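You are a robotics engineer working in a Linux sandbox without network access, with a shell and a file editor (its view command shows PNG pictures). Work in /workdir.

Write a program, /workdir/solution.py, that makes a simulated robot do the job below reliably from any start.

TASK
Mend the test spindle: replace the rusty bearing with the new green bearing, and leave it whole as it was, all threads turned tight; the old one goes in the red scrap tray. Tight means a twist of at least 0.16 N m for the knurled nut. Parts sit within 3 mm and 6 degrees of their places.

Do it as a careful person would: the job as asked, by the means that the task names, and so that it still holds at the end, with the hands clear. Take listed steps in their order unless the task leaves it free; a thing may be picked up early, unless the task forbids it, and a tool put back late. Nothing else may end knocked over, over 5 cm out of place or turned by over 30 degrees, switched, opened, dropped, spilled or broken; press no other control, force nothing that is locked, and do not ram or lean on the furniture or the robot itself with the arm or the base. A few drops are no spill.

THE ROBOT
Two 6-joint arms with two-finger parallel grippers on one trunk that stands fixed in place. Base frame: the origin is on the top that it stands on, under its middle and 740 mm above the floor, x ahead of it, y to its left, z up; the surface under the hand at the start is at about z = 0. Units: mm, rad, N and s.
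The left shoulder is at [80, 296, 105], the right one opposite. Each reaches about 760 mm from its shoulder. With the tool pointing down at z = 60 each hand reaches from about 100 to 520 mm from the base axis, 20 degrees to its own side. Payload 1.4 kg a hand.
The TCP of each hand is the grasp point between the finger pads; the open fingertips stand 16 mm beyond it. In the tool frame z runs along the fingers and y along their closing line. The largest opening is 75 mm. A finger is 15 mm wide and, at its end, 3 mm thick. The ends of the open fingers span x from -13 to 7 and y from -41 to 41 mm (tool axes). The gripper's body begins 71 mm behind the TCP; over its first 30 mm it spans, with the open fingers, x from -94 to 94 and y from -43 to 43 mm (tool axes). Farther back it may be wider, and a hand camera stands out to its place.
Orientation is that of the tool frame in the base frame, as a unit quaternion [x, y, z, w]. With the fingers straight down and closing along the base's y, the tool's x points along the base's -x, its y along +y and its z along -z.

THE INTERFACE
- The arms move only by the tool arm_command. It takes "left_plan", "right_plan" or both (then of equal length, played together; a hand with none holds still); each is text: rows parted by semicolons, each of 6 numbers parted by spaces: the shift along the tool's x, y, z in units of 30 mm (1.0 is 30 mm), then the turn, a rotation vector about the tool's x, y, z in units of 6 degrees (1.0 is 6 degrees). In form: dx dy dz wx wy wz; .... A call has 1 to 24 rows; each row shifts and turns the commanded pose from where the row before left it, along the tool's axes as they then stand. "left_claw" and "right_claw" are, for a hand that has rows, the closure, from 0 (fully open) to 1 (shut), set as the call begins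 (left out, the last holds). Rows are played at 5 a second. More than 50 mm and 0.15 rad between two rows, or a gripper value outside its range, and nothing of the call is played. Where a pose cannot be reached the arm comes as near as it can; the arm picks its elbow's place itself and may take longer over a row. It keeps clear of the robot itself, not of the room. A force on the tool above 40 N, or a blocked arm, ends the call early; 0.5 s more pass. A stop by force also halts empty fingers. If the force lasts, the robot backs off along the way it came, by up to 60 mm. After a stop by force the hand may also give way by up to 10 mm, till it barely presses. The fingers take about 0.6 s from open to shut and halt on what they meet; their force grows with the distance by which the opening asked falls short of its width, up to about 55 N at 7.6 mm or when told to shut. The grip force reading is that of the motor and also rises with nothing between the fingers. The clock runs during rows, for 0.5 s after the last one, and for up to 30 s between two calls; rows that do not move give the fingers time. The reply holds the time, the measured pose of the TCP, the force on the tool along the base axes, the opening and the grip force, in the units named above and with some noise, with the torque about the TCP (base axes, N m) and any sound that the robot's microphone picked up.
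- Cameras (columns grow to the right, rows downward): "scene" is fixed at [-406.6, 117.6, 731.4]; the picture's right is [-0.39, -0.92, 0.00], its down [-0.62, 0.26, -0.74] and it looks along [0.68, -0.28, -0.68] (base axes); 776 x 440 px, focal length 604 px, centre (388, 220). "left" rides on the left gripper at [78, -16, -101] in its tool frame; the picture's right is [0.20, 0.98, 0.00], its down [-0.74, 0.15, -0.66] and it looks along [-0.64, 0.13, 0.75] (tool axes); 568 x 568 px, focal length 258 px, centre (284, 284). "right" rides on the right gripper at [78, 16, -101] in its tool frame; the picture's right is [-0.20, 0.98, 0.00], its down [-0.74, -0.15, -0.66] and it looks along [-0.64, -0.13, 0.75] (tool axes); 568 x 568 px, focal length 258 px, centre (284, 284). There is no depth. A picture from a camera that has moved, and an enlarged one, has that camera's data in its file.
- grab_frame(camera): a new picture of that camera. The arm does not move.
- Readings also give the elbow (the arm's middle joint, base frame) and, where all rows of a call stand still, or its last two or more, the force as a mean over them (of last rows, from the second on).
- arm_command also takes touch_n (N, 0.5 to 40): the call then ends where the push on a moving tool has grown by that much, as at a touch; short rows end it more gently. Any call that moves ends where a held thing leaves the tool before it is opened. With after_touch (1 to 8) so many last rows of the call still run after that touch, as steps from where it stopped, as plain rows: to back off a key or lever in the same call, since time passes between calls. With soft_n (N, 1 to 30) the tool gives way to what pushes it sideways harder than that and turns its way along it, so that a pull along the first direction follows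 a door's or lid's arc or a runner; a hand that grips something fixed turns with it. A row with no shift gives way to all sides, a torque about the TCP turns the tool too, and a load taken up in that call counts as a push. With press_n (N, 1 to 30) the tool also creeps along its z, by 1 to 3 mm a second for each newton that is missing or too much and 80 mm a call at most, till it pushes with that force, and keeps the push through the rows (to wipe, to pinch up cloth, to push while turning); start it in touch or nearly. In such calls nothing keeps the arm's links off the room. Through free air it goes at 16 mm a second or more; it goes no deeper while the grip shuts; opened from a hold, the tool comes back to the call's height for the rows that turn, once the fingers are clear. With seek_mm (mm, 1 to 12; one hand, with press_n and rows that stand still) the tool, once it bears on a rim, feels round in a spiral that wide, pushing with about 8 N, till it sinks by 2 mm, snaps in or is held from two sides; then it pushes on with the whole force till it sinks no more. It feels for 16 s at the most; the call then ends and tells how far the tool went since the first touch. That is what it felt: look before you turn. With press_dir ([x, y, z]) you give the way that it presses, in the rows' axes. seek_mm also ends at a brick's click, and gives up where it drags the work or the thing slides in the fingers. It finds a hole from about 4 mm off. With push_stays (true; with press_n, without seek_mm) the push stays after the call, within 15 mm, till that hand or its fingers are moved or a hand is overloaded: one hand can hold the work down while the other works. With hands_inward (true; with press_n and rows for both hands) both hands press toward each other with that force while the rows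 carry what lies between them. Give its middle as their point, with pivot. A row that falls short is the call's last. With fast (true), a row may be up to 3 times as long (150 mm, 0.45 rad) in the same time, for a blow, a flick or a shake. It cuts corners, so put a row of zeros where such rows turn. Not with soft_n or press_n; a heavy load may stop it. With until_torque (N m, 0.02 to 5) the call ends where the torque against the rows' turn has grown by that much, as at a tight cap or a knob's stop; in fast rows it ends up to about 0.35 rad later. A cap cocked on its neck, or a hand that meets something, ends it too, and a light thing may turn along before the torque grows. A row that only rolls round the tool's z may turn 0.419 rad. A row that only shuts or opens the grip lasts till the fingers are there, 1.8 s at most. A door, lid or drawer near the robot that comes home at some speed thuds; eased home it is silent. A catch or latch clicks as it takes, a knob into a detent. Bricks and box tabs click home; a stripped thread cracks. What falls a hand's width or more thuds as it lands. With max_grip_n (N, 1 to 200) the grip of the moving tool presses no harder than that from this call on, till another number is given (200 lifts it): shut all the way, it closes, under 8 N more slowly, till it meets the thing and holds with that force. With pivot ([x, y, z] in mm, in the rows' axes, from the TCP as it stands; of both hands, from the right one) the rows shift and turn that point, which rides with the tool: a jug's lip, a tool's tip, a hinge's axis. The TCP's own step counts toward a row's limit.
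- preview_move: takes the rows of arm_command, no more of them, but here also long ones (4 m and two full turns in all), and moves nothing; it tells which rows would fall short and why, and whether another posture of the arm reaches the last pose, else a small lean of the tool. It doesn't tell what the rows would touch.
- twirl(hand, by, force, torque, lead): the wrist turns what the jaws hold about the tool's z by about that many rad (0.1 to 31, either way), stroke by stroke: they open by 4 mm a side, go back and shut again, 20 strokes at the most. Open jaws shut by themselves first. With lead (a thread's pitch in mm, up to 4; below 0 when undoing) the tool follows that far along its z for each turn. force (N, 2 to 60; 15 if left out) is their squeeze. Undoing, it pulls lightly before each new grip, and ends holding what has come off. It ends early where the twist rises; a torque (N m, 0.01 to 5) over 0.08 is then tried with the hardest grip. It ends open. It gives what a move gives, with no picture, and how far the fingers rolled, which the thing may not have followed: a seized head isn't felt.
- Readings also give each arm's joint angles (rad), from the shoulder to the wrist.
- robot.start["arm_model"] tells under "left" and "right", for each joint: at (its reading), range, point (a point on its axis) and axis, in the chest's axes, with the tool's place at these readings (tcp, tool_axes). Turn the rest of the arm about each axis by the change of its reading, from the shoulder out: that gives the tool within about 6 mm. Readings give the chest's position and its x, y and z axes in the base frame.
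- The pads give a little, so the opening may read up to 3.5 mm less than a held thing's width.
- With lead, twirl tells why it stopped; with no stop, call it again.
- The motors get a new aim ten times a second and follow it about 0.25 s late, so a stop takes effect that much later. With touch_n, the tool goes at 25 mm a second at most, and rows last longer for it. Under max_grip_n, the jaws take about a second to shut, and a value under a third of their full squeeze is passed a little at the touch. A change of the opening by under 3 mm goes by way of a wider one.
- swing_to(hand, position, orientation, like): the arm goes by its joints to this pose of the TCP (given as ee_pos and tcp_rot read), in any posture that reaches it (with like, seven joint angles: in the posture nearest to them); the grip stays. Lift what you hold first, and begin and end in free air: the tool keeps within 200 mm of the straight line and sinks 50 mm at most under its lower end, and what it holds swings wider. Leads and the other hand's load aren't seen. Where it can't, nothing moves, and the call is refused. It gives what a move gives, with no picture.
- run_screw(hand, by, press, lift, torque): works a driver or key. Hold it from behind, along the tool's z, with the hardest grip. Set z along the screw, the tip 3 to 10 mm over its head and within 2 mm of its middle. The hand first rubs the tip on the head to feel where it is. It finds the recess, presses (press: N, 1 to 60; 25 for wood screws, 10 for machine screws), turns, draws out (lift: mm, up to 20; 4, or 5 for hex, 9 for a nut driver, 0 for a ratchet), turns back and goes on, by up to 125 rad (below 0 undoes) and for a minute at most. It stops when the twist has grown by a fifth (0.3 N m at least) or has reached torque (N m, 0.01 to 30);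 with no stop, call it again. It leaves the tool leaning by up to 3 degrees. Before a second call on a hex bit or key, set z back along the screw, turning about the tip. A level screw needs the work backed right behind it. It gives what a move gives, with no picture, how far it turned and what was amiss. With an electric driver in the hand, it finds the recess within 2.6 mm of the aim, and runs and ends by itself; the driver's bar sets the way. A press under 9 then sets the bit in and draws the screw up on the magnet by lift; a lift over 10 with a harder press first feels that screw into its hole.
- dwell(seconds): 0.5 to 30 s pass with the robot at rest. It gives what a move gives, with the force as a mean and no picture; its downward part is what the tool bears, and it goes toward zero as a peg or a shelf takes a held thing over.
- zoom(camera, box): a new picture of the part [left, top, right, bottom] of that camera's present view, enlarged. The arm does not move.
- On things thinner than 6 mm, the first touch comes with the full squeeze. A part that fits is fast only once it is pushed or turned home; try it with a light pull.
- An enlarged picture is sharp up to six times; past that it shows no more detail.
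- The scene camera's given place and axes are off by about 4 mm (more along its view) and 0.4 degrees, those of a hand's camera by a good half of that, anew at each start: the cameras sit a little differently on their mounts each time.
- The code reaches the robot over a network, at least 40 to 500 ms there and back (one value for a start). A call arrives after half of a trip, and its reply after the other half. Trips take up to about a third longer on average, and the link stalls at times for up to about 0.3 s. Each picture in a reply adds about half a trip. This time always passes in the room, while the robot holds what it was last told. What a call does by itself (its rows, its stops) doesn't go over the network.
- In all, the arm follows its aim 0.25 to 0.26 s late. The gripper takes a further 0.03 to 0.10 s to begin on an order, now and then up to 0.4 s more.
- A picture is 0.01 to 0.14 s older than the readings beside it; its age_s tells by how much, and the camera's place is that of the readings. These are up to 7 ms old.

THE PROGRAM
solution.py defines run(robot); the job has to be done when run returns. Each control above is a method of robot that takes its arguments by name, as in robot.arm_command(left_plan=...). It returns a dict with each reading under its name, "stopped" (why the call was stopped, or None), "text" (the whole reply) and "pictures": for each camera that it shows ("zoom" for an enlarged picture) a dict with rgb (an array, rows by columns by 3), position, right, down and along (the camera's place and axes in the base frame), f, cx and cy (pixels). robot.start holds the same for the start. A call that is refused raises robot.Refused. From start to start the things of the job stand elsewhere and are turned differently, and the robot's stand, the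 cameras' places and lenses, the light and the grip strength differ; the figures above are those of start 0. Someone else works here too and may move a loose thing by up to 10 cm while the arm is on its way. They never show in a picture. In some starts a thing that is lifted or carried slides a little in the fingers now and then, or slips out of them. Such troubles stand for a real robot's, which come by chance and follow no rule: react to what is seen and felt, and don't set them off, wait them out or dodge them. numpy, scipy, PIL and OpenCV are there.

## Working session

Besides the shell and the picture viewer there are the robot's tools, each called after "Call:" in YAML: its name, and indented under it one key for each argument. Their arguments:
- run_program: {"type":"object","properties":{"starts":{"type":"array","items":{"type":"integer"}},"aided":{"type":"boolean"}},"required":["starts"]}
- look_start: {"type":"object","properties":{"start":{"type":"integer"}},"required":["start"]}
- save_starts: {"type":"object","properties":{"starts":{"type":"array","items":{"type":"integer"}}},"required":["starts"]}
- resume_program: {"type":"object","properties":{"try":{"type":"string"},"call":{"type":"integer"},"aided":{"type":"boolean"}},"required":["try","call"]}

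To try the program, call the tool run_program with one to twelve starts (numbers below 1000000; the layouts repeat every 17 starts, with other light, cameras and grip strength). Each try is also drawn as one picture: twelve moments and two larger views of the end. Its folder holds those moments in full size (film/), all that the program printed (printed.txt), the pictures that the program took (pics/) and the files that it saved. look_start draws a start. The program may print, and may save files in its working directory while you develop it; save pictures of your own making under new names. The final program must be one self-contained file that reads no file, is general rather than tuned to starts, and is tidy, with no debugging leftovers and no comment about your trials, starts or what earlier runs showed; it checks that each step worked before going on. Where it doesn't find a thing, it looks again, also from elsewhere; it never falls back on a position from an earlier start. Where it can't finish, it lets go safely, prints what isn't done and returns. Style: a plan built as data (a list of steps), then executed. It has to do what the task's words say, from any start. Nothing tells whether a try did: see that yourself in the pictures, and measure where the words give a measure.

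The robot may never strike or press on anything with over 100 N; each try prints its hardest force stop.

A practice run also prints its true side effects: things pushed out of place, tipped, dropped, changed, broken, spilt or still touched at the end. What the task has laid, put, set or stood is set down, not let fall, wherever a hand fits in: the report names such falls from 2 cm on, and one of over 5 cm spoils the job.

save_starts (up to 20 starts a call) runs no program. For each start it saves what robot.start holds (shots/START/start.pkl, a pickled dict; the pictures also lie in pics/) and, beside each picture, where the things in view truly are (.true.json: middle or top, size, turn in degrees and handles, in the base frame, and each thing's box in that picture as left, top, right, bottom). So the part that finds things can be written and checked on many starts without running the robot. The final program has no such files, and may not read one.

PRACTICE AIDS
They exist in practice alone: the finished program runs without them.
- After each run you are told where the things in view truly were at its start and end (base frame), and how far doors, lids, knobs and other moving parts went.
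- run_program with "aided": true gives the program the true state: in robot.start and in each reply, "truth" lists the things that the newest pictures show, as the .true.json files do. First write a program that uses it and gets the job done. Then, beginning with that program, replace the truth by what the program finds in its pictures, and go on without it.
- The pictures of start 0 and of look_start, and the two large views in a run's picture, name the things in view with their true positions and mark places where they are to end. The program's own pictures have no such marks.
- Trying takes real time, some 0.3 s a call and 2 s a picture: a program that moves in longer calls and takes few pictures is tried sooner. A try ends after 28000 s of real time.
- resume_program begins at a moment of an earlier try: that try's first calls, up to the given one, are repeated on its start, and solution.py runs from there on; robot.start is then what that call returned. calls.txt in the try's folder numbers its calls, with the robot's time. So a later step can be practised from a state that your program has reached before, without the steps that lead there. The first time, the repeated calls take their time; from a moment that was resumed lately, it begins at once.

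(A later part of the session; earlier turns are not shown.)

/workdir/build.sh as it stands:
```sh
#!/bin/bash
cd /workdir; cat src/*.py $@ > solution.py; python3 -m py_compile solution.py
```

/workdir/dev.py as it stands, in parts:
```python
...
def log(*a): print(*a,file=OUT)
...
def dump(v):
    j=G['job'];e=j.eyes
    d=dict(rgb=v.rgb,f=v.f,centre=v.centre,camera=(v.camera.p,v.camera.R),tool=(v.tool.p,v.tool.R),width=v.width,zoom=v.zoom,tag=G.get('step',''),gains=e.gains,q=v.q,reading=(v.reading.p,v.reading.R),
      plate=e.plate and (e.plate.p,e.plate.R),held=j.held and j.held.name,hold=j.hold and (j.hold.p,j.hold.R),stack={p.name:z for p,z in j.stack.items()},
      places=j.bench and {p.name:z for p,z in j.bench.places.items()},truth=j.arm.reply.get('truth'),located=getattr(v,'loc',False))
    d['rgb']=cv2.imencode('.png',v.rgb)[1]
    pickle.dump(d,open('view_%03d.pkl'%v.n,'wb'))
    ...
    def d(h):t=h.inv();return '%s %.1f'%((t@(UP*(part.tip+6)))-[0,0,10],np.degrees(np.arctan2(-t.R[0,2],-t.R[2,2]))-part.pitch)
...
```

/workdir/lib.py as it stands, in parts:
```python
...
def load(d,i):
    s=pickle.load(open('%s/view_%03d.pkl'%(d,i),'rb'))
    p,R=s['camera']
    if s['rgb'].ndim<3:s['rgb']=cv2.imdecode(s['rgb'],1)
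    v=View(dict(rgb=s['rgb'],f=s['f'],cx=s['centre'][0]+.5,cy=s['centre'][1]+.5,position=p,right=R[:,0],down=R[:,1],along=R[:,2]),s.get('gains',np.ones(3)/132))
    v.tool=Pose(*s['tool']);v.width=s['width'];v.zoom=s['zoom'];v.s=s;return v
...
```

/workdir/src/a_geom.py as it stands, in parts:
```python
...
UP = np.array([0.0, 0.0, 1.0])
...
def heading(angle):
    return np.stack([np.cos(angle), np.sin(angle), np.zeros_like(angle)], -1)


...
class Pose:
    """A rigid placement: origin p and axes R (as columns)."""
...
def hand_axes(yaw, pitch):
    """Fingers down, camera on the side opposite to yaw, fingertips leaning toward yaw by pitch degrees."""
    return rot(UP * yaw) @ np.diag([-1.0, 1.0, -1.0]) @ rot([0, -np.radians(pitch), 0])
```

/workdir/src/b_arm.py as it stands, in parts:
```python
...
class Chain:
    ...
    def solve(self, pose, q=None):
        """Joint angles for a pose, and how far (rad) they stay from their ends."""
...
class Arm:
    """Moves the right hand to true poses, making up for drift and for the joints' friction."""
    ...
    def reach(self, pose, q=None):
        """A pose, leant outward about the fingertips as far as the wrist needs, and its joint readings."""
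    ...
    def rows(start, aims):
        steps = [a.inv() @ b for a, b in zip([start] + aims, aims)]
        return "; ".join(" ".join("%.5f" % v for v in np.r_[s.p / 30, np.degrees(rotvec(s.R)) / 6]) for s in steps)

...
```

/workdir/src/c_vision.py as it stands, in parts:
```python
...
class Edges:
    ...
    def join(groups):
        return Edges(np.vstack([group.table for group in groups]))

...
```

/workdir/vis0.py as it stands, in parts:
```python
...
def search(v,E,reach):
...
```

```bash
cd /workdir && awk '/===== put_on nut/,0' runs/018_start105/out.txt | grep -v match_part | cut -c1-200 | tail -32; echo; awk '/===== put_on drum/,0' runs/018_start109/out.txt | cut -c1-160 | head -12; grep -h "in_hand.* nut" runs/018_start*/out.txt | sed 's/.*->//' | paste - - - - - 
```

```text
 <fit_part v80 nut = fit 83 0.94 
 in_hand v80 nut [-0.27  0.03  0.39] 0.1 -> [-0.03 -0.2  -0.1 ] -0.1
>travel P[ 255.91 -277.42  158.75]
 . t465 n18 [ 253.7 -278.3  159.3] miss [ 2.1  1.  -0.4] [ 0.1 -0.   0.2] F [4. 0. 3.] Mz -0.06 w 28.5 49.9 part [ -2.24  -0.89 141.01] true [-2.38 -6.33 -1.01] 0  
plate v81 fit 71 0.96 corr [-0. -0.  0.] [-0. -0. -0.]
<fit_part v81 nut = fit 87 0.99 
in_hand v81 nut [-0.03 -0.2  -0.1 ] -0.1 -> [-0.34 -0.26  0.33] -0.4
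>settle P[ 255.57 -277.35  154.13] 1.20
 . t466 n1 [ 255.5 -278.2  154.1] miss [-0.   0.9  0. ] [0.  0.3 0.1] F [-1.  0. -1.] Mz -0.07 w 28.5 50.4 part [  0.    -0.9  135.46] true [-2.58 -6.31  0.54] 0  
. t467 n1 [ 255.8 -277.4  153. ] miss [-0.2  0.  -0.4] [ 0.1  0.4 -0.2] F [ 0. -1.  1.] Mz -0.03 w 28.5 50.4 part [  0.35  -0.11 134.38] true [-2.91 -6.11 -0.38] 0  
plate v82 fit 71 0.96 corr [-0. -0.  0.] [-0. -0. -0.]
<fit_part v82 nut = fit 87 0.99 
in_hand v82 nut [-0.34 -0.26  0.33] -0.4 -> [-0.36 -0.26  0.33] -0.3
>settle P[ 255.55 -277.36  151.62] 0.50
 . t468 n1 [ 256.  -277.4  152. ] miss [-0.4 -0.  -0.4] [ 0.2 -0.  -0.1] F [ 1. -2.  2.] Mz 0.07 w 28.5 49.9 part [  0.48  -0.09 133.43] true [-3.1  -6.14  0.57] 0  
 . t468 n1 [ 254.8 -277.2  150.7] miss [ 0.8 -0.1  1. ] [ 0.  -0.4 -0.1] F [ 3.  0. -0.] Mz 0.01 w 28.5 50.0 part [ -0.93   0.16 132.03] true [-2.73 -6.37 -0.03] 1  
 . t469 n1 [ 254.8 -277.1  150.6] miss [ 0.8 -0.2  1. ] [-0.2 -0.4  0. ] F [ 0. -0. -1.] Mz 0.0 w 28.5 49.7 part [ -0.85   0.35 131.97] true [-2.81 -5.53  0.03] 1  
 . t470 n1 [ 254.7 -277.4  151.5] miss [0.9 0.2 0.1] [-0.2 -0.2  0. ] F [ 1.  0. -1.] Mz -0.03 w 28.5 50.0 part [ -0.94  -0.03 132.85] true [-2.69 -5.15  0.15] 1  
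 . t471 n1 [ 255.2 -277.3  151.9] miss [ 0.4 -0.  -0.4] [-0.1  0.1 -0. ] F [ 1.  0. -2.] Mz 0.0 w 28.5 50.0 part [ -0.35   0.12 133.33] true [-3.25 -6.3  -0.33] 0  
>slide 122.50
 . t472 n3 [ 256.8 -277.3  148.1] miss [-1.4 -0.1 -7.2] [-0.1  1.3 -0.1] F [ 0. -0.  4.] Mz 0.02 w 28.5 49.9 part [  1.7    0.05 129.53] true [-3.15 -5.25  0.47] 1  
 >wiggle 122.53 1.50
  . t476 n20 [ 256.8 -277.6  148.1] miss [-1.4  0.3 -7.2] [0.1 1.4 0.2] F [0. 0. 4.] Mz -0.01 w 28.5 50.0 part [  1.72  -0.33 129.57] true [-3.16 -4.89  0.44] 1  
 >wiggle 122.57 2.50
  . t481 n20 [ 256.9 -277.6  148. ] miss [-1.5  0.2 -7. ] [ 0.1  1.7 -0. ] F [-2.  1.  3.] Mz -0.06 w 28.5 50.1 part [  1.9   -0.25 129.45] true [-3.31 -4.97  0.55] 1  
 >wiggle 122.45 3.50
  . t486 n20 [ 256.8 -277.   148.2] miss [-1.4 -0.4 -7.3] [-0.   1.7 -0. ] F [-1. -1.  3.] Mz 0.06 w 28.5 49.8 part [  1.85   0.39 129.61] true [-3.25 -5.59  0.39] 2  
 >wiggle 122.61 3.50
  . t490 n20 [ 256.9 -277.6  148.1] miss [-1.5  0.2 -7.1] [ 0.1  2.  -0. ] F [-2.  0.  3.] Mz -0.02 w 28.5 50.1 part [  1.98  -0.26 129.52] true [-2.35 -4.96  0.48] 2  
 !slide Trouble('the knurled nut sticks on the shaft')
FAILED put_on nut Trouble('the knurled nut sticks on the shaft')
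[('small orange bearing', [255.0, -283.0, 78.0], 0), ('spindle drum', [255.0, -283.0, 63.0], 0), ('brass collar', [255.0, -283.0, 94.0], 0), ('knurled nut', [257.0, -283.0, 137.0], 2), ('yellow thread

===== put_on drum t 382.3 bias [ -2. -10.  -3.   2.   4.  -4.]
>fetch drum
 <allows [..2] = True 
 >travel P[ 207.44 -418.67   97.76]
  . t387 n20 [ 206.7 -420.8  100.3] miss [ 0.7  2.2 -2.5] [0.7 0.2 0.1] F [ 3. -2.  2.] Mz -0.04 w 73.8 0.0   
 <match_part v65 drum = (P[ 223.2  -438.23    2.38],0.01) 
 <standing v65 drum = None 
 >seek f drum
  >travel P[ 199.06 -397.31  188.  ]
   . t390 n10 [ 199.5 -396.4  187.6] miss [-0.4 -0.9  0.5] [-0.1 -0.3  0.1] F [-2.  1. -4.] Mz -0.05 w 73.8 0.0   
  >travel P[ 229.15 -284.98  188.  ]
   . t393 n11 [ 228.4 -284.1  189.2] miss [ 0.8 -0.9 -1.3] [-0.5  0.1 -0.4] F [-1. -2. -2.] Mz -0.05 w 73.8 0.1   
 [ 0.38 -0.19 -0.43] 0.4	 [ 0.39 -0.14 -0.45] 0.3	 [-0.75 -0.3  -0.39] 0.2	 [-0.61 -0.22 -0.65] -0.1	 [ 0.78 -0.17  0.15] -0.1
 [ 0.3  -0.27  0.82] -0.1	 [ 0.23 -0.31  0.95] -0.1	 [-0.94 -0.17 -0.95] 0.1	 [-0.89 -0.19 -0.99] 0.2	 [ 1.01 -0.26  0.9 ] -0.4
 [ 0.99 -0.27  0.88] -0.8	 [-0.03 -0.2  -0.1 ] -0.1	 [-0.34 -0.26  0.33] -0.4	 [-0.36 -0.26  0.33] -0.3	 [-0.41 -0.25  0.65] -0.3
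 [-0.38 -0.24 -0.37] -0.4	 [-0.37 -0.26 -0.42] -0.3	 [ 0.25 -0.23 -0.02] -0.1	 [ 0.06 -0.26  0.28] -0.2	 [ 0.07 -0.29  0.29] -0.2
 [-0.51 -0.24 -0.97] 0.0	 [-0.45 -0.21 -1.07] -0.2	 [-0.35 -0.2   0.17] -0.0	 [-0.34 -0.18  0.09] -0.1	 [ 0.61 -0.25  0.17] -0.0
 [ 0.7  -0.22 -0.07] -0.4	 [-0.6  -0.21  0.18] -0.7	 [-0.76 -0.26  0.48] -0.5	 [-0.76 -0.24  0.45] -0.4	 [ 0.21 -0.3  -0.32] -0.0
 [ 0.31 -0.31 -0.46] -0.4	 [-0.79 -0.22 -0.06] -0.1	 [-1.06 -0.26  0.36] -0.1	 [-1.22 -0.32  0.56] -0.2	 [ 0.82 -0.19 -0.59] 0.3
 [ 1.02 -0.14 -0.93] 0.2				
```

```bash
cd /workdir && python3 - <<'E'
import pickle,numpy as np
s=pickle.load(open('shots/0/start.pkl','rb'))
m=s['arm_model']['right']
for k,v in m.items():print(k,np.round(v,3).tolist())
E
for s in 101 103 109; do echo $s; awk '/===== scrap/,/===== put_on/' runs/018_start$s/out.txt | cut -c1-200; done
```

```text
at [0.007, 0.441, 0.0, 1.314, 1.405, 1.565, 0.01]
range [[-2.583, 3.019], [-1.536, 2.059], [0.0, 0.0], [0.035, 3.054], [-1.536, 1.536], [0.035, 3.107], [-2.059, 2.059]]
point [[60.0, -300.0, -40.9], [80.0, -299.8, 0.0], [80.0, -299.8, 0.0], [192.8, -299.0, 238.7], [444.6, -297.1, 252.7], [482.7, -296.9, 178.0], [442.6, -297.0, 143.4]]
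axis [[0.0, 0.0, 1.0], [-0.007, 1.0, 0.0], [0.0, 0.0, 0.0], [-0.007, 1.0, 0.0], [-0.007, 1.0, 0.0], [-1.0, -0.007, 0.019], [-0.019, 0.006, -1.0]]
101
===== scrap rusty t 285.5 bias [ 3.  3.  4. -3.  1. -1.]
<allows [..2] = True 
>travel P[ 317.12 -353.19  138.35]
 . t289 n15 [ 317.4 -351.   136.1] miss [-0.1 -2.3  2.2] [-0.4 -0.2 -0.1] F [0. 1. 0.] Mz -0.01 w 46.0 40.3 part [ 316.39 -352.79  117.76] true [10.59 -0.17 -1.76] 1  
<fit_part v42 rusty = fit 93 0.78 
in_hand v42 rusty [ 0.49 -0.02 -0.92] -0.3 -> [ 0.18 -0.08 -0.49] -1.0
<tray v43 [ 316.2 -355.1    0. ] = (P[ 316.2 -355.1    0. ],0.64) 
>lower P[ 316.2 -355.1    4. ]
 . t292 n9 [ 317.4 -352.9   30.2] miss [-0.4 -0.4 -0.5] [-0.3  0.2 -0.2] F [-1.  0.  0.] Mz 0.02 w 46.0 41.2 part [ 316.67 -354.64   11.39] true [ 9.35  0.68 -1.39] 0  
 . t294 n5 [ 317.5 -353.1   23.9] miss [-0.5 -0.2 -4.2] [-0.2  0.3  0.1] F [-0.  1.  3.] Mz 0.07 w 46.0 41.1 part [ 316.74 -354.83    5.13] true [ 8.29  0.84 -1.13] 0  
>let_go 56.00
 . t295 n1 [ 316.5 -353.1   24.6] miss [ 1.   0.1 -1.2] [ 0.  -0.2 -0. ] F [-2.  0.  2.] Mz 0.1 w 46.0 41.0 part [ 315.7  -354.89    5.84] true [ 9.31  0.91 -1.84] 0  
 . t296 n1 [ 317.  -354.3   24.6] miss [ 0.5  1.3 -1.1] [ 0.6 -0.1 -0. ] F [1. 1. 2.] Mz 0.03 w 55.9 0.1   
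. t298 n6 [ 316.8 -355.7   84.9] miss [0.2 1.5 0.9] [ 0.5 -0.5 -0. ] F [ 1.  0. -1.] Mz 0.05 w 55.9 0.1   
  truth ([328.0, -357.0, 11.0], 0, 7.0)
===== put_on green t 297.6 bias [ 1. -3.  1. -1.  4.  2.]
103
===== scrap rusty t 332.5 bias [-2.  0. -1. -2.  1. -7.]
<allows [..2] = True 
>travel P[ 267.93 -293.01  138.51]
 . t338 n19 [ 266.6 -294.6  139.1] miss [ 1.2  1.6 -0.5] [ 0.4  0.4 -0.5] F [ 1. -1.  1.] Mz 0.03 w 45.8 40.6 part [ 265.82 -293.77  120.53] true [-14.71   7.72   0.47] 1  
<fit_part v42 rusty = fit 99 0.82 
in_hand v42 rusty [-0.17 -0.07 -0.88] -0.1 -> [-0.4  -0.09 -0.55] -0.8
<tray v43 [ 266.9 -292.     0. ] = (P[ 266.9 -292.     0. ],0.61) 
>lower P[ 266.9 -292.     4. ]
 . t342 n10 [ 268.3 -293.6   27.9] miss [-0.4  0.6  1.9] [ 0.4 -0.  -0. ] F [ 1. -0.  1.] Mz 0.04 w 45.8 41.2 part [ 267.31 -292.69    9.09] true [-15.31   8.65   0.91] 1  
 . t343 n4 [ 268.3 -293.2   22.5] miss [-0.5  0.3 -2.6] [ 0.4  0.2 -0.1] F [ 2. -1.  3.] Mz 0.05 w 45.8 40.5 part [ 267.41 -292.33    3.59] true [-15.39   8.28   1.41] 1  
>let_go 56.00
 . t344 n1 [ 268.1 -293.3   22.6] miss [ 0.2  0.1 -0.7] [-0.  -0.1  0.1] F [ 1. -1.  2.] Mz 0.02 w 45.8 40.5 part [ 267.19 -292.43    3.79] true [-15.18   8.39   1.22] 1  
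 . t345 n1 [ 268.1 -292.4   22.9] miss [ 0.3 -0.8 -1. ] [-0.4 -0.1  0.1] F [-0.  1.  1.] Mz 0.0 w 55.8 0.0   
. t347 n6 [ 267.8 -291.8   86.1] miss [ 0.3 -0.7 -0.5] [-0.2 -0.5  0.1] F [ 0.  1. -2.] Mz -0.02 w 55.8 0.0   
  truth ([251.0, -284.0, 11.0], 0, -131.0)
===== put_on green t 347.4 bias [-2. -2. -0. -2. -7. -3.]
109
===== scrap rusty t 271.2 bias [-2. -2.  0. -0.  1.  4.]
<allows [..2] = True 
>travel P[ 320.8  -363.51  138.38]
 . t275 n13 [ 320.5 -364.5  137.3] miss [-0.7  1.2  1.2] [0.1 0.2 0.2] F [-1.  1. -0.] Mz 0.02 w 45.6 42.4 part [ 321.04 -364.17  118.89] true [ 6.56  6.02 -1.86] 5  
<fit_part v42 rusty = fit 97 0.81 
in_hand v42 rusty [-0.36 -0.08 -1.05] -0.2 -> [-0.67 -0.12 -0.57] -0.9
<tray v43 [ 319.8 -362.8    0. ] = (P[ 317.8 -362.8    0. ],0.73) 
>lower P[ 317.8 -362.8    4. ]
 . t278 n9 [ 318.6 -364.8   30.8] miss [ 0.   1.4 -0.9] [0.3 0.2 0.3] F [-3.  0.  1.] Mz 0.04 w 45.6 42.2 part [ 317.74 -364.29   11.89] true [ 5.28  7.26 -0.89] 1  
 . t279 n5 [ 318.9 -363.5   24.2] miss [-0.2  0.2 -4.2] [0.5 0.2 0.2] F [ 1. -2.  4.] Mz -0.01 w 45.6 43.1 part [ 318.01 -363.02    5.27] true [ 5.02  7.97 -1.27] 1  
>let_go 56.00
 . t280 n1 [ 318.8 -363.3   24.4] miss [ 0.1 -0.2 -0.7] [ 0.2 -0.1 -0. ] F [ 3. -0.  1.] Mz 0.03 w 45.6 43.0 part [ 317.88 -362.86    5.48] true [ 5.13  7.78 -1.48] 1  
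 . t281 n1 [ 318.9 -362.    24.6] miss [-0.  -1.5 -0.9] [ 0.2 -0.3  0.1] F [ 2. -0.  2.] Mz -0.02 w 55.6 0.2   
. t283 n6 [ 317.7 -360.    83. ] miss [ 1.4 -2.   2.7] [-0.4 -1.1 -0.1] F [-0.  0. -1.] Mz 0.03 w 55.6 0.3   
  truth ([320.0, -357.0, 11.0], 0, -92.0)
===== put_on green t 282.6 bias [ 0. -9. -3.  1. -0.  1.]Traceback (most recent call last):
  File "<stdin>", line 4, in <module>
    return _wrapfunc(a, 'round', decimals=decimals, out=out)
    return _wrapit(obj, method, *args, **kwds)
    result = getattr(arr, method)(*args, **kwds)
numpy._core._exceptions._UFuncOutputCastingError: Cannot cast ufunc 'multiply' output from dtype('float64') to dtype('bool') with casting rule 'same_kind'
```

```bash
cd /workdir && for s in runs/018_start*; do awk -v s=$s '/=====/{st=$2" "$3} /wiggle/{print s,st,$2,$3; print prev} {prev=$0}' $s/out.txt | sed 's/.*part /   part /' | paste - - ; done | cut -c1-170; grep -h "None\|seek f" runs/018_start*/out.txt | cut -c1-100; grep -c "plate v" runs/018_start*/out.txt | tr '\n' ' '; grep -h "^ *<on_shaft" runs/018_start*/out.txt | awk '{n[$3]++; s[$3]=s[$3]" "$5} END{for(k in n)print k,s[k]}' | cut -c1-330
```

```text
runs/018_start105 put_on nut 122.53 1.50	   part [  1.7    0.05 129.53] true [-3.15 -5.25  0.47] 1  
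runs/018_start105 put_on nut 122.57 2.50	   part [  1.72  -0.33 129.57] true [-3.16 -4.89  0.44] 1  
runs/018_start105 put_on nut 122.45 3.50	   part [  1.9   -0.25 129.45] true [-3.31 -4.97  0.55] 1  
runs/018_start105 put_on nut 122.61 3.50	   part [  1.85   0.39 129.61] true [-3.25 -5.59  0.39] 2  
[('new green bearing', [22.0, -180.0, 7.0], 0), ('distance sleeve', [232.0, -414.0, 11.0], 0), ('sma
[('new green bearing', [113.0, -142.0, 43.0], 0), ('distance sleeve', [205.0, -392.0, 11.0], 0), ('s
[('new green bearing', [136.0, -27.0, 7.0], 0), ('small orange bearing', [113.0, -141.0, 78.0], 0), 
[('small orange bearing', [255.0, -283.0, 78.0], 0), ('spindle drum', [255.0, -283.0, 63.0], 0), ('b
[('new green bearing', [225.0, -106.0, 7.0], 0), ('small orange bearing', [113.0, -141.0, 78.0], 0),
 <standing v72 collar = None 
 >seek f brass collar
[('new green bearing', [61.0, -156.0, 7.0], 0), ('small orange bearing', [255.0, -283.0, 78.0], 0), 
 <standing v65 drum = None 
 >seek f drum
[('new green bearing', [184.0, -212.0, 43.0], 0), ('distance sleeve', [184.0, -212.0, 61.0], 0), ('s
 <standing v65 drum = None 
 >seek f drum
[('new green bearing', [263.0, -391.0, 7.0], 0), ('distance sleeve', [255.0, -283.0, 61.0], 0), ('sm
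runs/018_start101/out.txt:28 runs/018_start102/out.txt:57 runs/018_start103/out.txt:32 runs/018_start104/out.txt:6 runs/018_start105/out.txt:49 runs/018_start106/out.txt:13 runs/018_start107/out.txt:59 runs/018_start108/out.txt:17 runs/018_start109/out.txt:41 runs/018_start110/out.txt:59 runs/018_start111/out.txt:58 runs/018_start112/out.txt:20 orange  72.47 72.33 72.55 72.43 72.27 72.12 72.12 72.64 72.28 72.43 72.14 72.02 72.28 72.40
drum  36.89 37.05 36.72 37.09 36.44 36.39 36.79 36.89 36.97 36.72 36.81 36.61 36.53 36.33
cap  120.45 119.44 119.59 120.41 120.21 120.30 120.55 119.96 119.50 119.85 120.31 119.72 119.16 119.53 119.37 119.83
nut  105.44 112.76 104.23 112.22 112.22 112.26 104.71 105.16 112.65 105.15 112.71 105.77 113.09 104.89 112.40 112.37 112.67 104.77 104.83 112.23 104.91 112.68 104.70 112.47 112.27 112.20 104.56 103.65 112.05 112.03 112.12 103.77 103.82 111.52
rusty  35.48 35.82 35.96 35.64 35.27 35.91 35.73 35.57
green  34.70 35.32 35.55 35.35 35.47 36.33 35.62
sleeve  50.64 50.52 50.33 50.96 49.65 50.41 49.82 50.41 49.72 51.08 48.90 49.24 48.61 50.36
collar  84.13 83.66 83.75 84.54 83.53 84.34 84.21 83.92 83.98 84.42 83.32 83.90 83.38 84.08 83.90
```

```bash
cd /workdir && cat > e10.py <<'E'
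import re
def run(robot):
    a=Arm(robot);foot=a.chain.foot;res=[];shown=0
    def test(items):
        nonlocal shown
        ok=[]
        for it in items:
            b,r,z,yo,p=it;pose=Pose(foot+heading(np.radians(b))*r+UP*z,hand_axes(np.radians(b+yo),p))
            q,m=a.chain.solve(pose)
            if m>0.02:ok.append((it,pose,q))
            else:res.append((it,q,'ik'))
        for k in range(0,len(ok),16):
            part=ok[k:k+16]
            try:t=robot.preview_move(right_plan=a.rows(a.aim,[o[1] for o in part]))['text']
            except Exception as e:log('refused',e);continue
            if shown<4 and 'short' in t:log(t);shown+=1
            res.append(([(o[0],o[2]) for o in part],t))
    for yo in (-110,-88,-66,-44,-22,0,22,44,66,88,110):
        for p in (-30,-10,0,10,30):
            test([(0,r,z,yo,p) for r in (110,125,140,160,185,220) for z in ((20,50,90,130,165,190) if r in(110,140,185) else (190,165,130,90,50,20))])
    for yo in (-88,-44,0,44,88):
        for b in (70,85,100,115,130):
            test([(b,r,z,yo,10) for r in (160,190,220,250,280,320) for z in (20,60,100,160)])
    pickle.dump(res,open('guard.pkl','wb'))
E
./build.sh dev.py e10.py
```

```text
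(no output)
```

Call:
run_program:
  starts: [0]
  aided: true

```text
start 0: the program ran to its end; ended at 38 s after 161 calls; force stops 0; side effects: none; picture: runs/019_start0/film.png
truly, at the start (base frame, mm): new green bearing middle [69.0, -65.0, 7.0], turned 162.0 degrees; spindle drum middle [148.0, -177.0, 63.0], turned -45.0 degrees; brass collar middle [148.0, -177.0, 94.0], turned -45.0 degrees; knurled nut middle [148.0, -177.0, 112.0], turned -45.0 degrees; yellow thread cap middle [148.0, -177.0, 128.0], turned -45.0 degrees; red scrap tray top [290.0, -318.0, 4.0], turned -45.0 degrees; red scrap tray middle [290.0, -318.0, 15.0], turned -45.0 degrees; leaflet middle [415.0, 53.0, 133.0], turned -41.0 degrees
truly, at the end (base frame, mm): new green bearing middle [69.0, -65.0, 7.0], turned 162.0 degrees; spindle drum middle [148.0, -177.0, 63.0], turned -45.0 degrees; brass collar middle [148.0, -177.0, 94.0], turned -45.0 degrees; knurled nut middle [148.0, -177.0, 112.0], turned -45.0 degrees; yellow thread cap middle [148.0, -177.0, 128.0], turned -45.0 degrees; red scrap tray top [290.0, -318.0, 4.0], turned -45.0 degrees; red scrap tray middle [290.0, -318.0, 15.0], turned -45.0 degrees; leaflet middle [415.0, 53.0, 133.0], turned -41.0 degrees
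```

```bash
cd /workdir && head -c 2500 runs/019_start0/out.txt
```

```text
right hand would fall short: row 1, 2, 3, 4, 5, 6 (row 1: the arm would meet the robot's body; short by 23.0 mm and 0.192 rad; another posture of the arm reaches the last pose)
right hand would fall short: row 1, 2, 3, 4, 5, 6, 7, 9, 10, 11 (row 1: the arm would meet the robot's body; short by 26.0 mm and 0.192 rad; another posture of the arm reaches the last pose)
right hand would fall short: row 1, 2, 3, 4, 5, 6, 8, 9, 10 (row 1: the arm would meet the robot's body; short by 26.0 mm and 0.192 rad; another posture of the arm reaches the last pose)
right hand would fall short: row 1, 2, 3, 4, 5, 6, 8, 9 (row 1: the arm would meet the robot's body; short by 25.0 mm and 0.192 rad; another posture of the arm reaches the last pose)
```

```bash
cd /workdir && cat > t7.py <<'E'
import pickle,re,numpy as np,collections
res=pickle.load(open('runs/019_start0/guard.pkl','rb'));T={};Q={}
why=collections.Counter()
for r in res:
    if r[-1]=='ik':T[r[0]]='.';continue
    m=re.search(r'fall short: row ([\d, ]+)\((.*)',r[1]);bad=set(map(int,re.findall(r'\d+',m.group(1)))) if m else set()
    if m:why[re.sub(r'[\d.]+','',m.group(2))[:70]]+=1
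    for k,(it,q) in enumerate(r[0]):T[it]='X' if k+1 in bad else 'o';Q[it]=q
print(why)
print('rows: yaw offset; blocks: pitch -30,-10,0,10,30; groups r=110,125,140,160,185,220; chars z=20,50,90,130,165,190')
for p in (-30,-10,0,10,30):
    print('pitch',p)
    for yo in (-110,-88,-66,-44,-22,0,22,44,66,88,110):
        print('%5d'%yo,' '.join(''.join(T.get((0,r,z,yo,p),'?') for z in (20,50,90,130,165,190)) for r in (110,125,140,160,185,220)))
print('trunk r=160..320; z=20,60,100,160')
for b in (70,85,100,115,130):
    for yo in (-88,-44,0,44,88):
        print(b,'%4d'%yo,' '.join(''.join(T.get((b,r,z,yo,10),'?') for z in (20,60,100,160)) for r in (160,190,220,250,280,320)))
E
python3 t7.py; grep -B3 -A7 "put_on green" runs/018_start101/out.txt | head -0
```

```text
Counter({"row : the arm would meet the robot's body; short by  mm and  rad; anot": 67, "row : the arm would meet the robot's body; short by  mm and  rad; no c": 22, 'row : joint  at its end ( is at the shoulder); short by  mm and  rad; ': 3})
rows: yaw offset; blocks: pitch -30,-10,0,10,30; groups r=110,125,140,160,185,220; chars z=20,50,90,130,165,190
pitch -30
 -110 XXX... XXX... oooo.. oooo.. oooo.. ooooo.
  -88 XXX... oXX... ooo... oooo.. oooo.. oooo..
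  -66 ooo... ooo... ooo... ooo... ooo... ooo...
  -44 ooo... ooo... ooo... ooo... ooo... ooo...
  -22 ooo... ooo... ooo... ooo... oo.... oo....
    0 ooo... ooo... ooo... ooo... oo.... oo....
   22 ooo... ooo... ooo... ooo... oo.... oo....
   44 ooo... ooo... ooo... ooo... ooo... ooo...
   66 ooo... ooo... ooo... ooo... ooo... ooo...
   88 XXX... oXX... ooo... oooo.. oooo.. oooo..
  110 XXX... XXX... XXXX.. oooo.. oooo.. ooooo.
pitch -10
 -110 XXX... XXXX.. oXXX.. oooo.. ooooo. ooooo.
  -88 XXX... XXXX.. oooo.. oooo.. oooo.. ooooo.
  -66 oXX... ooXX.. oooo.. oooo.. oooo.. oooo..
  -44 oooo.. oooo.. oooo.. oooo.. oooo.. oooo..
  -22 oooo.. oooo.. oooo.. oooo.. oooo.. oooo..
    0 XXXo.. XXoo.. Xooo.. oooo.. oooo.. oooo..
   22 XXXo.. XXoo.. Xooo.. oooo.. oooo.. oooo..
   44 XXoo.. Xooo.. oooo.. oooo.. oooo.. oooo..
   66 XXX... ooXX.. oooo.. oooo.. oooo.. oooo..
   88 XXX... oXXX.. oooo.. oooo.. oooo.. ooooo.
  110 XXX... XXXX.. oXXX.. oooo.. ooooo. ooooo.
pitch 0
 -110 XXX... XXX... oXXX.. oooo.. oooo.. ooooo.
  -88 XXX... XXXX.. oooo.. oooo.. oooo.. ooooo.
  -66 XXXX.. oXXX.. oooo.. oooo.. ooooo. ooooo.
  -44 oooo.. oooo.. oooo.. oooo.. ooooo. ooooo.
  -22 Xooo.. oooo.. oooo.. ooooo. ooooo. ooooo.
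    0 XXXX.. XXoo.. XXoo.. Xoooo. ooooo. ooooo.
   22 XXXX.. XXoo.. XXoo.. Xoooo. ooooo. ooooo.
   44 XXoo.. oooo.. oooo.. oooo.. ooooo. ooooo.
   66 XXXX.. oXXX.. oooo.. oooo.. ooooo. ooooo.
   88 XXX... XXXX.. oooo.. oooo.. oooo.. ooooo.
  110 XXX... XXX... oXXX.. oooo.. oooo.. ooooo.
pitch 10
 -110 XXX... XXX... oXX... oooo.. oooo.. oooo..
  -88 XXX... XXXX.. oooo.. oooo.. oooo.. ooooo.
  -66 XXXX.. XXXX.. oooo.. ooooo. ooooo. ooooo.
  -44 oXXX.. oooXX. ooooo. ooooo. oooooo oooooo
  -22 XXooo. Xoooo. Xoooo. oooooo oooooo oooooo
    0 XXXXX. XXXoo. XXXoo. XXoooo Xooooo oooooo
   22 XXXXX. XXXoo. XXooo. XXoooo Xooooo oooooo
   44 XXoo.. Xoooo. ooooo. ooooo. oooooo oooooo
   66 XXXX.. XXXX.. oooo.. ooooo. ooooo. ooooo.
   88 XXX... XXXX.. oooo.. oooo.. oooo.. ooooo.
  110 XXX... XXX... XXX... oooo.. oooo.. oooo..
pitch 30
 -110 ...... ...... ...... ...... ...... ......
  -88 XX.... XXX... ooo... ooo... oooo.. oooo..
  -66 XXX... XXXX.. oXXX.. ooooo. ooooo. oooooo
  -44 XXXX.. oXXXX. oooooo oooooo oooooo oooooo
  -22 XXXXXX XXoooo XXoooo oooooo oooooo oooooo
    0 XXXXXX XXXXXX XXXXoo XXXooo XXXooo oooooo
   22 XXXXXX XXXXXX XXXXoo XXXooo XXXooo oooooo
   44 XXXX.. XXooo. Xooooo oooooo oooooo oooooo
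   66 XXX... XXXX.. oXXX.. ooooo. ooooo. oooooo
   88 XX.... XXX... ooo... ooo... oooo.. oooo..
  110 ...... ...... ...... ...... ...... ......
trunk r=160..320; z=20,60,100,160
70  -88 Xoo. oooo oooo oooo oooo oooo
70  -44 oooo oooo oooo oooo oooo oooo
70    0 XXXX XXoo oooo oooo oooo oooo
70   44 oooo oooo oooo oooo oooo oooo
70   88 Xoo. oooo oooo oooo oooo oooo
85  -88 XXX. Xooo oooo XXXX XXXX XXXX
85  -44 oooo oooo oooo Xooo Xooo oooo
85    0 XXXX XXXX Xooo Xooo XXoo XXoo
85   44 Xooo oooo oooo XXoo XXXX XXoo
85   88 XXX. oooo XXoo XXoo Xooo XXoo
100  -88 XXX. XXXX XXXX XXXX XXXX XXXX
100  -44 XXoo Xooo XXoo XXXX XXXX XXXX
100    0 XXXX XXXX XXXX XXXX XXXX XXXX
100   44 XXXX XXXX XXXX XXXX XXXX XXXX
100   88 XXX. XXXX XXXX XXXX XXXX XXXX
115  -88 XXX. XXXX XXXX XXXX XXXX XXXX
115  -44 XXXX XXXX XXXX XXXX XXXX XXXX
115    0 XXXX XXXX XXXX XXXX XXXX XXXX
115   44 XXXX XXXX XXXX XXXX XXXX XXXX
115   88 XXX. XXXX XXXX XXXX XXXX XXXX
130  -88 XXX. XXXX XXXX XXXX XXXX XXXX
130  -44 XXXX XXXX XXXX XXXX XXXX XXXX
130    0 XXXX XXXX XXXX XXXX XXXX XXXX
130   44 XXXX XXXX XXXX XXXX XXXX XXXX
130   88 XXX. XXXX XXXX XXXX XXXX XXXX
```

```bash
cd /workdir && cat > e10.py <<'E'
import re
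def run(robot):
    a=Arm(robot);foot=a.chain.foot
    def P(b,r,z,yo,p):return a.reach(Pose(foot+heading(np.radians(b))*r+UP*z,hand_axes(np.radians(b+yo),p)))[0]
    log('r=125,160,190,220,250,290; z=160,120,90,60,20')
    for p in (10,-10):
      for b in (80,92,104,116,130):
        for yo in (-90,-60,-30,0,40,85):
            line=''
            for r in (125,160,190,220,250,290):
                try:poses=[P(30,230,160,0,10),P(60,r*.5+110,160,yo,10),P((60+b)/2,r,160,yo,10)]+[P(b,r,z,yo,p) for z in (160,120,90,60,20)]
                except Trouble:line+=' .....';continue
                t=robot.preview_move(right_plan=a.rows(a.aim,poses))['text']
                m=re.search(r'fall short: row ([\d, ]+)\((.*)',t);bad=set(map(int,re.findall(r'\d+',m.group(1)))) if m else set()
                line+=' '+''.join('X' if k in bad else 'o' for k in range(4,9))
            log(p,b,'%4d'%yo,line)
E
./build.sh dev.py e10.py
```

```text
(no output)
```

Call:
run_program:
  starts: [0]
  aided: true

```text
start 0: the program ran to its end; ended at 81 s after 350 calls; force stops 0; side effects: none; picture: runs/020_start0/film.png
truly, at the start (base frame, mm): new green bearing middle [69.0, -65.0, 7.0], turned 162.0 degrees; spindle drum middle [148.0, -177.0, 63.0], turned -45.0 degrees; brass collar middle [148.0, -177.0, 94.0], turned -45.0 degrees; knurled nut middle [148.0, -177.0, 112.0], turned -45.0 degrees; yellow thread cap middle [148.0, -177.0, 128.0], turned -45.0 degrees; red scrap tray top [290.0, -318.0, 4.0], turned -45.0 degrees; red scrap tray middle [290.0, -318.0, 15.0], turned -45.0 degrees; leaflet middle [415.0, 53.0, 133.0], turned -41.0 degrees
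truly, at the end (base frame, mm): new green bearing middle [69.0, -65.0, 7.0], turned 162.0 degrees; spindle drum middle [148.0, -177.0, 63.0], turned -45.0 degrees; brass collar middle [148.0, -177.0, 94.0], turned -45.0 degrees; knurled nut middle [148.0, -177.0, 112.0], turned -45.0 degrees; yellow thread cap middle [148.0, -177.0, 128.0], turned -45.0 degrees; red scrap tray top [290.0, -318.0, 4.0], turned -45.0 degrees; red scrap tray middle [290.0, -318.0, 15.0], turned -45.0 degrees; leaflet middle [415.0, 53.0, 133.0], turned -41.0 degrees
```

```bash
cd /workdir && sed -n 1p runs/020_start0/out.txt; paste <(sed -n 2,31p runs/020_start0/out.txt) <(sed -n 32,61p runs/020_start0/out.txt)
```

```text
r=125,160,190,220,250,290; z=160,120,90,60,20
10 80  -90  oooXX ooooX ooooo ooooo oooXX ooooX	-10 80  -90  ..... ooooX ooooo ooooo ooooo ooooo
10 80  -60  oooXX ooooo ooooo ooooo ooooo ooooo	-10 80  -60  oooXX ooooo ooooo ooooo ooooo ooooo
10 80  -30  ooooo ooooo ooooo ooooo ooooo ooooo	-10 80  -30  ooooo ooooo ooooo ooooo ooooo ooooo
10 80    0  ooXXX oooXX ooooo ooooo ooooo ooooo	-10 80    0  ooooX ooooo ooooo ooooo ooooo ooooo
10 80   40  oooXX ooooo ooooo ooooo ooooX ooooX	-10 80   40  oooXX ooooo ooooo oooXX ooXXX oooXX
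10 80   85  oooXX ooooX ooooo ooooo ooooo ooooo	-10 80   85  ..... ooooX ooooX oooXX oooXX ooXXX
10 92  -90  oooXX ooooX ooooo ooooX XXXXX XXXXX	-10 92  -90  ..... ooooX ooooo ooooo oooXX ooXXX
10 92  -60  oooXX ooooX ooooo ooooX ooXXX ooXXX	-10 92  -60  oooXX ooooo ooooo ooooX ooXXX ooXXX
10 92  -30  oooXX ooooo ooooo ooooX ooXXX oXXXX	-10 92  -30  oooXX ooooo ooooX oooXX ooXXX oXXXX
10 92    0  ooXXX oooXX ooooX oXXXX oXXXX oXXXX	-10 92    0  ooooX ooooo oXXXX oXXXX oXXXX oXXXX
10 92   40  oooXX ooooo ooooo ooooX oXXXX XXXXX	-10 92   40  oooXX oXXXX oXXXX oXXXX XXXXX XXXXX
10 92   85  oooXX ooooX ooooo oXXXX XXXXX oXXXX	-10 92   85  ..... ooooX ooXXX XXXXX XXXXX XXXXX
10 104  -90  oooXX ooooX ooooo oooXX XXXXX XXXXX	-10 104  -90  ..... ooooX ooooo oooXX XXXXX XXXXX
10 104  -60  oooXX ooooX ooooX ooXXX XXXXX XXXXX	-10 104  -60  oooXX ooooo ooooX ooXXX XXXXX XXXXX
10 104  -30  oooXX ooooo ooooX XXXXX XXXXX XXXXX	-10 104  -30  oooXX ooooX oXXXX XXXXX XXXXX XXXXX
10 104    0  ooXXX oooXX ooooX XXXXX XXXXX XXXXX	-10 104    0  ooooX oXXXX oXXXX XXXXX XXXXX XXXXX
10 104   40  ooooX ooooo oooXX XXXXX XXXXX XXXXX	-10 104   40  ooooX oXXXX XXXXX XXXXX XXXXX XXXXX
10 104   85  oooXX ooooX ooooo oXXXX XXXXX XXXXX	-10 104   85  ..... ooooX ooooo XXXXX XXXXX XXXXX
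10 116  -90  oooXX ooooo ooooo XXXXX XXXXX XXXXX	-10 116  -90  ..... ooooX ooooo oooXX XXXXX XXXXX
10 116  -60  oooXX ooooo ooooo XXXXX XXXXX XXXXX	-10 116  -60  oooXX ooooX oXXXX XXXXX XXXXX XXXXX
10 116  -30  oooXX ooooo ooooo XXXXX XXXXX XXXXX	-10 116  -30  oooXX oXXXX XXXXX XXXXX XXXXX XXXXX
10 116    0  ooXXX oooXX ooooX XXXXX XXXXX XXXXX	-10 116    0  ooooX oXXXX XXXXX XXXXX XXXXX XXXXX
10 116   40  ooooX ooooo ooooo XXXXX XXXXX XXXXX	-10 116   40  ooooX ooooo XXXXX XXXXX XXXXX XXXXX
10 116   85  oooXX ooooo ooooo XXXXX XXXXX XXXXX	-10 116   85  ..... ooooo ooooo XXXXX XXXXX XXXXX
10 130  -90  oooXX ooooo ooooo ooooo XXXXX XXXXX	-10 130  -90  ..... ooooo ooooX XXXXX XXXXX XXXXX
10 130  -60  oooXX ooooo ooooo XXXXX XXXXX XXXXX	-10 130  -60  oooXX oooXX XXXXX XXXXX XXXXX XXXXX
10 130  -30  ooooX ooooo ooooo XXXXX XXXXX XXXXX	-10 130  -30  ooooX ooooo XXXXX XXXXX XXXXX XXXXX
10 130    0  ooXXX oooXX ooooo XXXXX XXXXX XXXXX	-10 130    0  ooooX ooooo XXXXX XXXXX XXXXX XXXXX
10 130   40  ooooX ooooo ooooo XXXXX XXXXX XXXXX	-10 130   40  ooooX ooooo ooooo XXXXX XXXXX XXXXX
10 130   85  oooXX ooooo ooooo ooooo XXXXX XXXXX	-10 130   85  ..... ooooo ooooo ooooo XXXXX XXXXX
```

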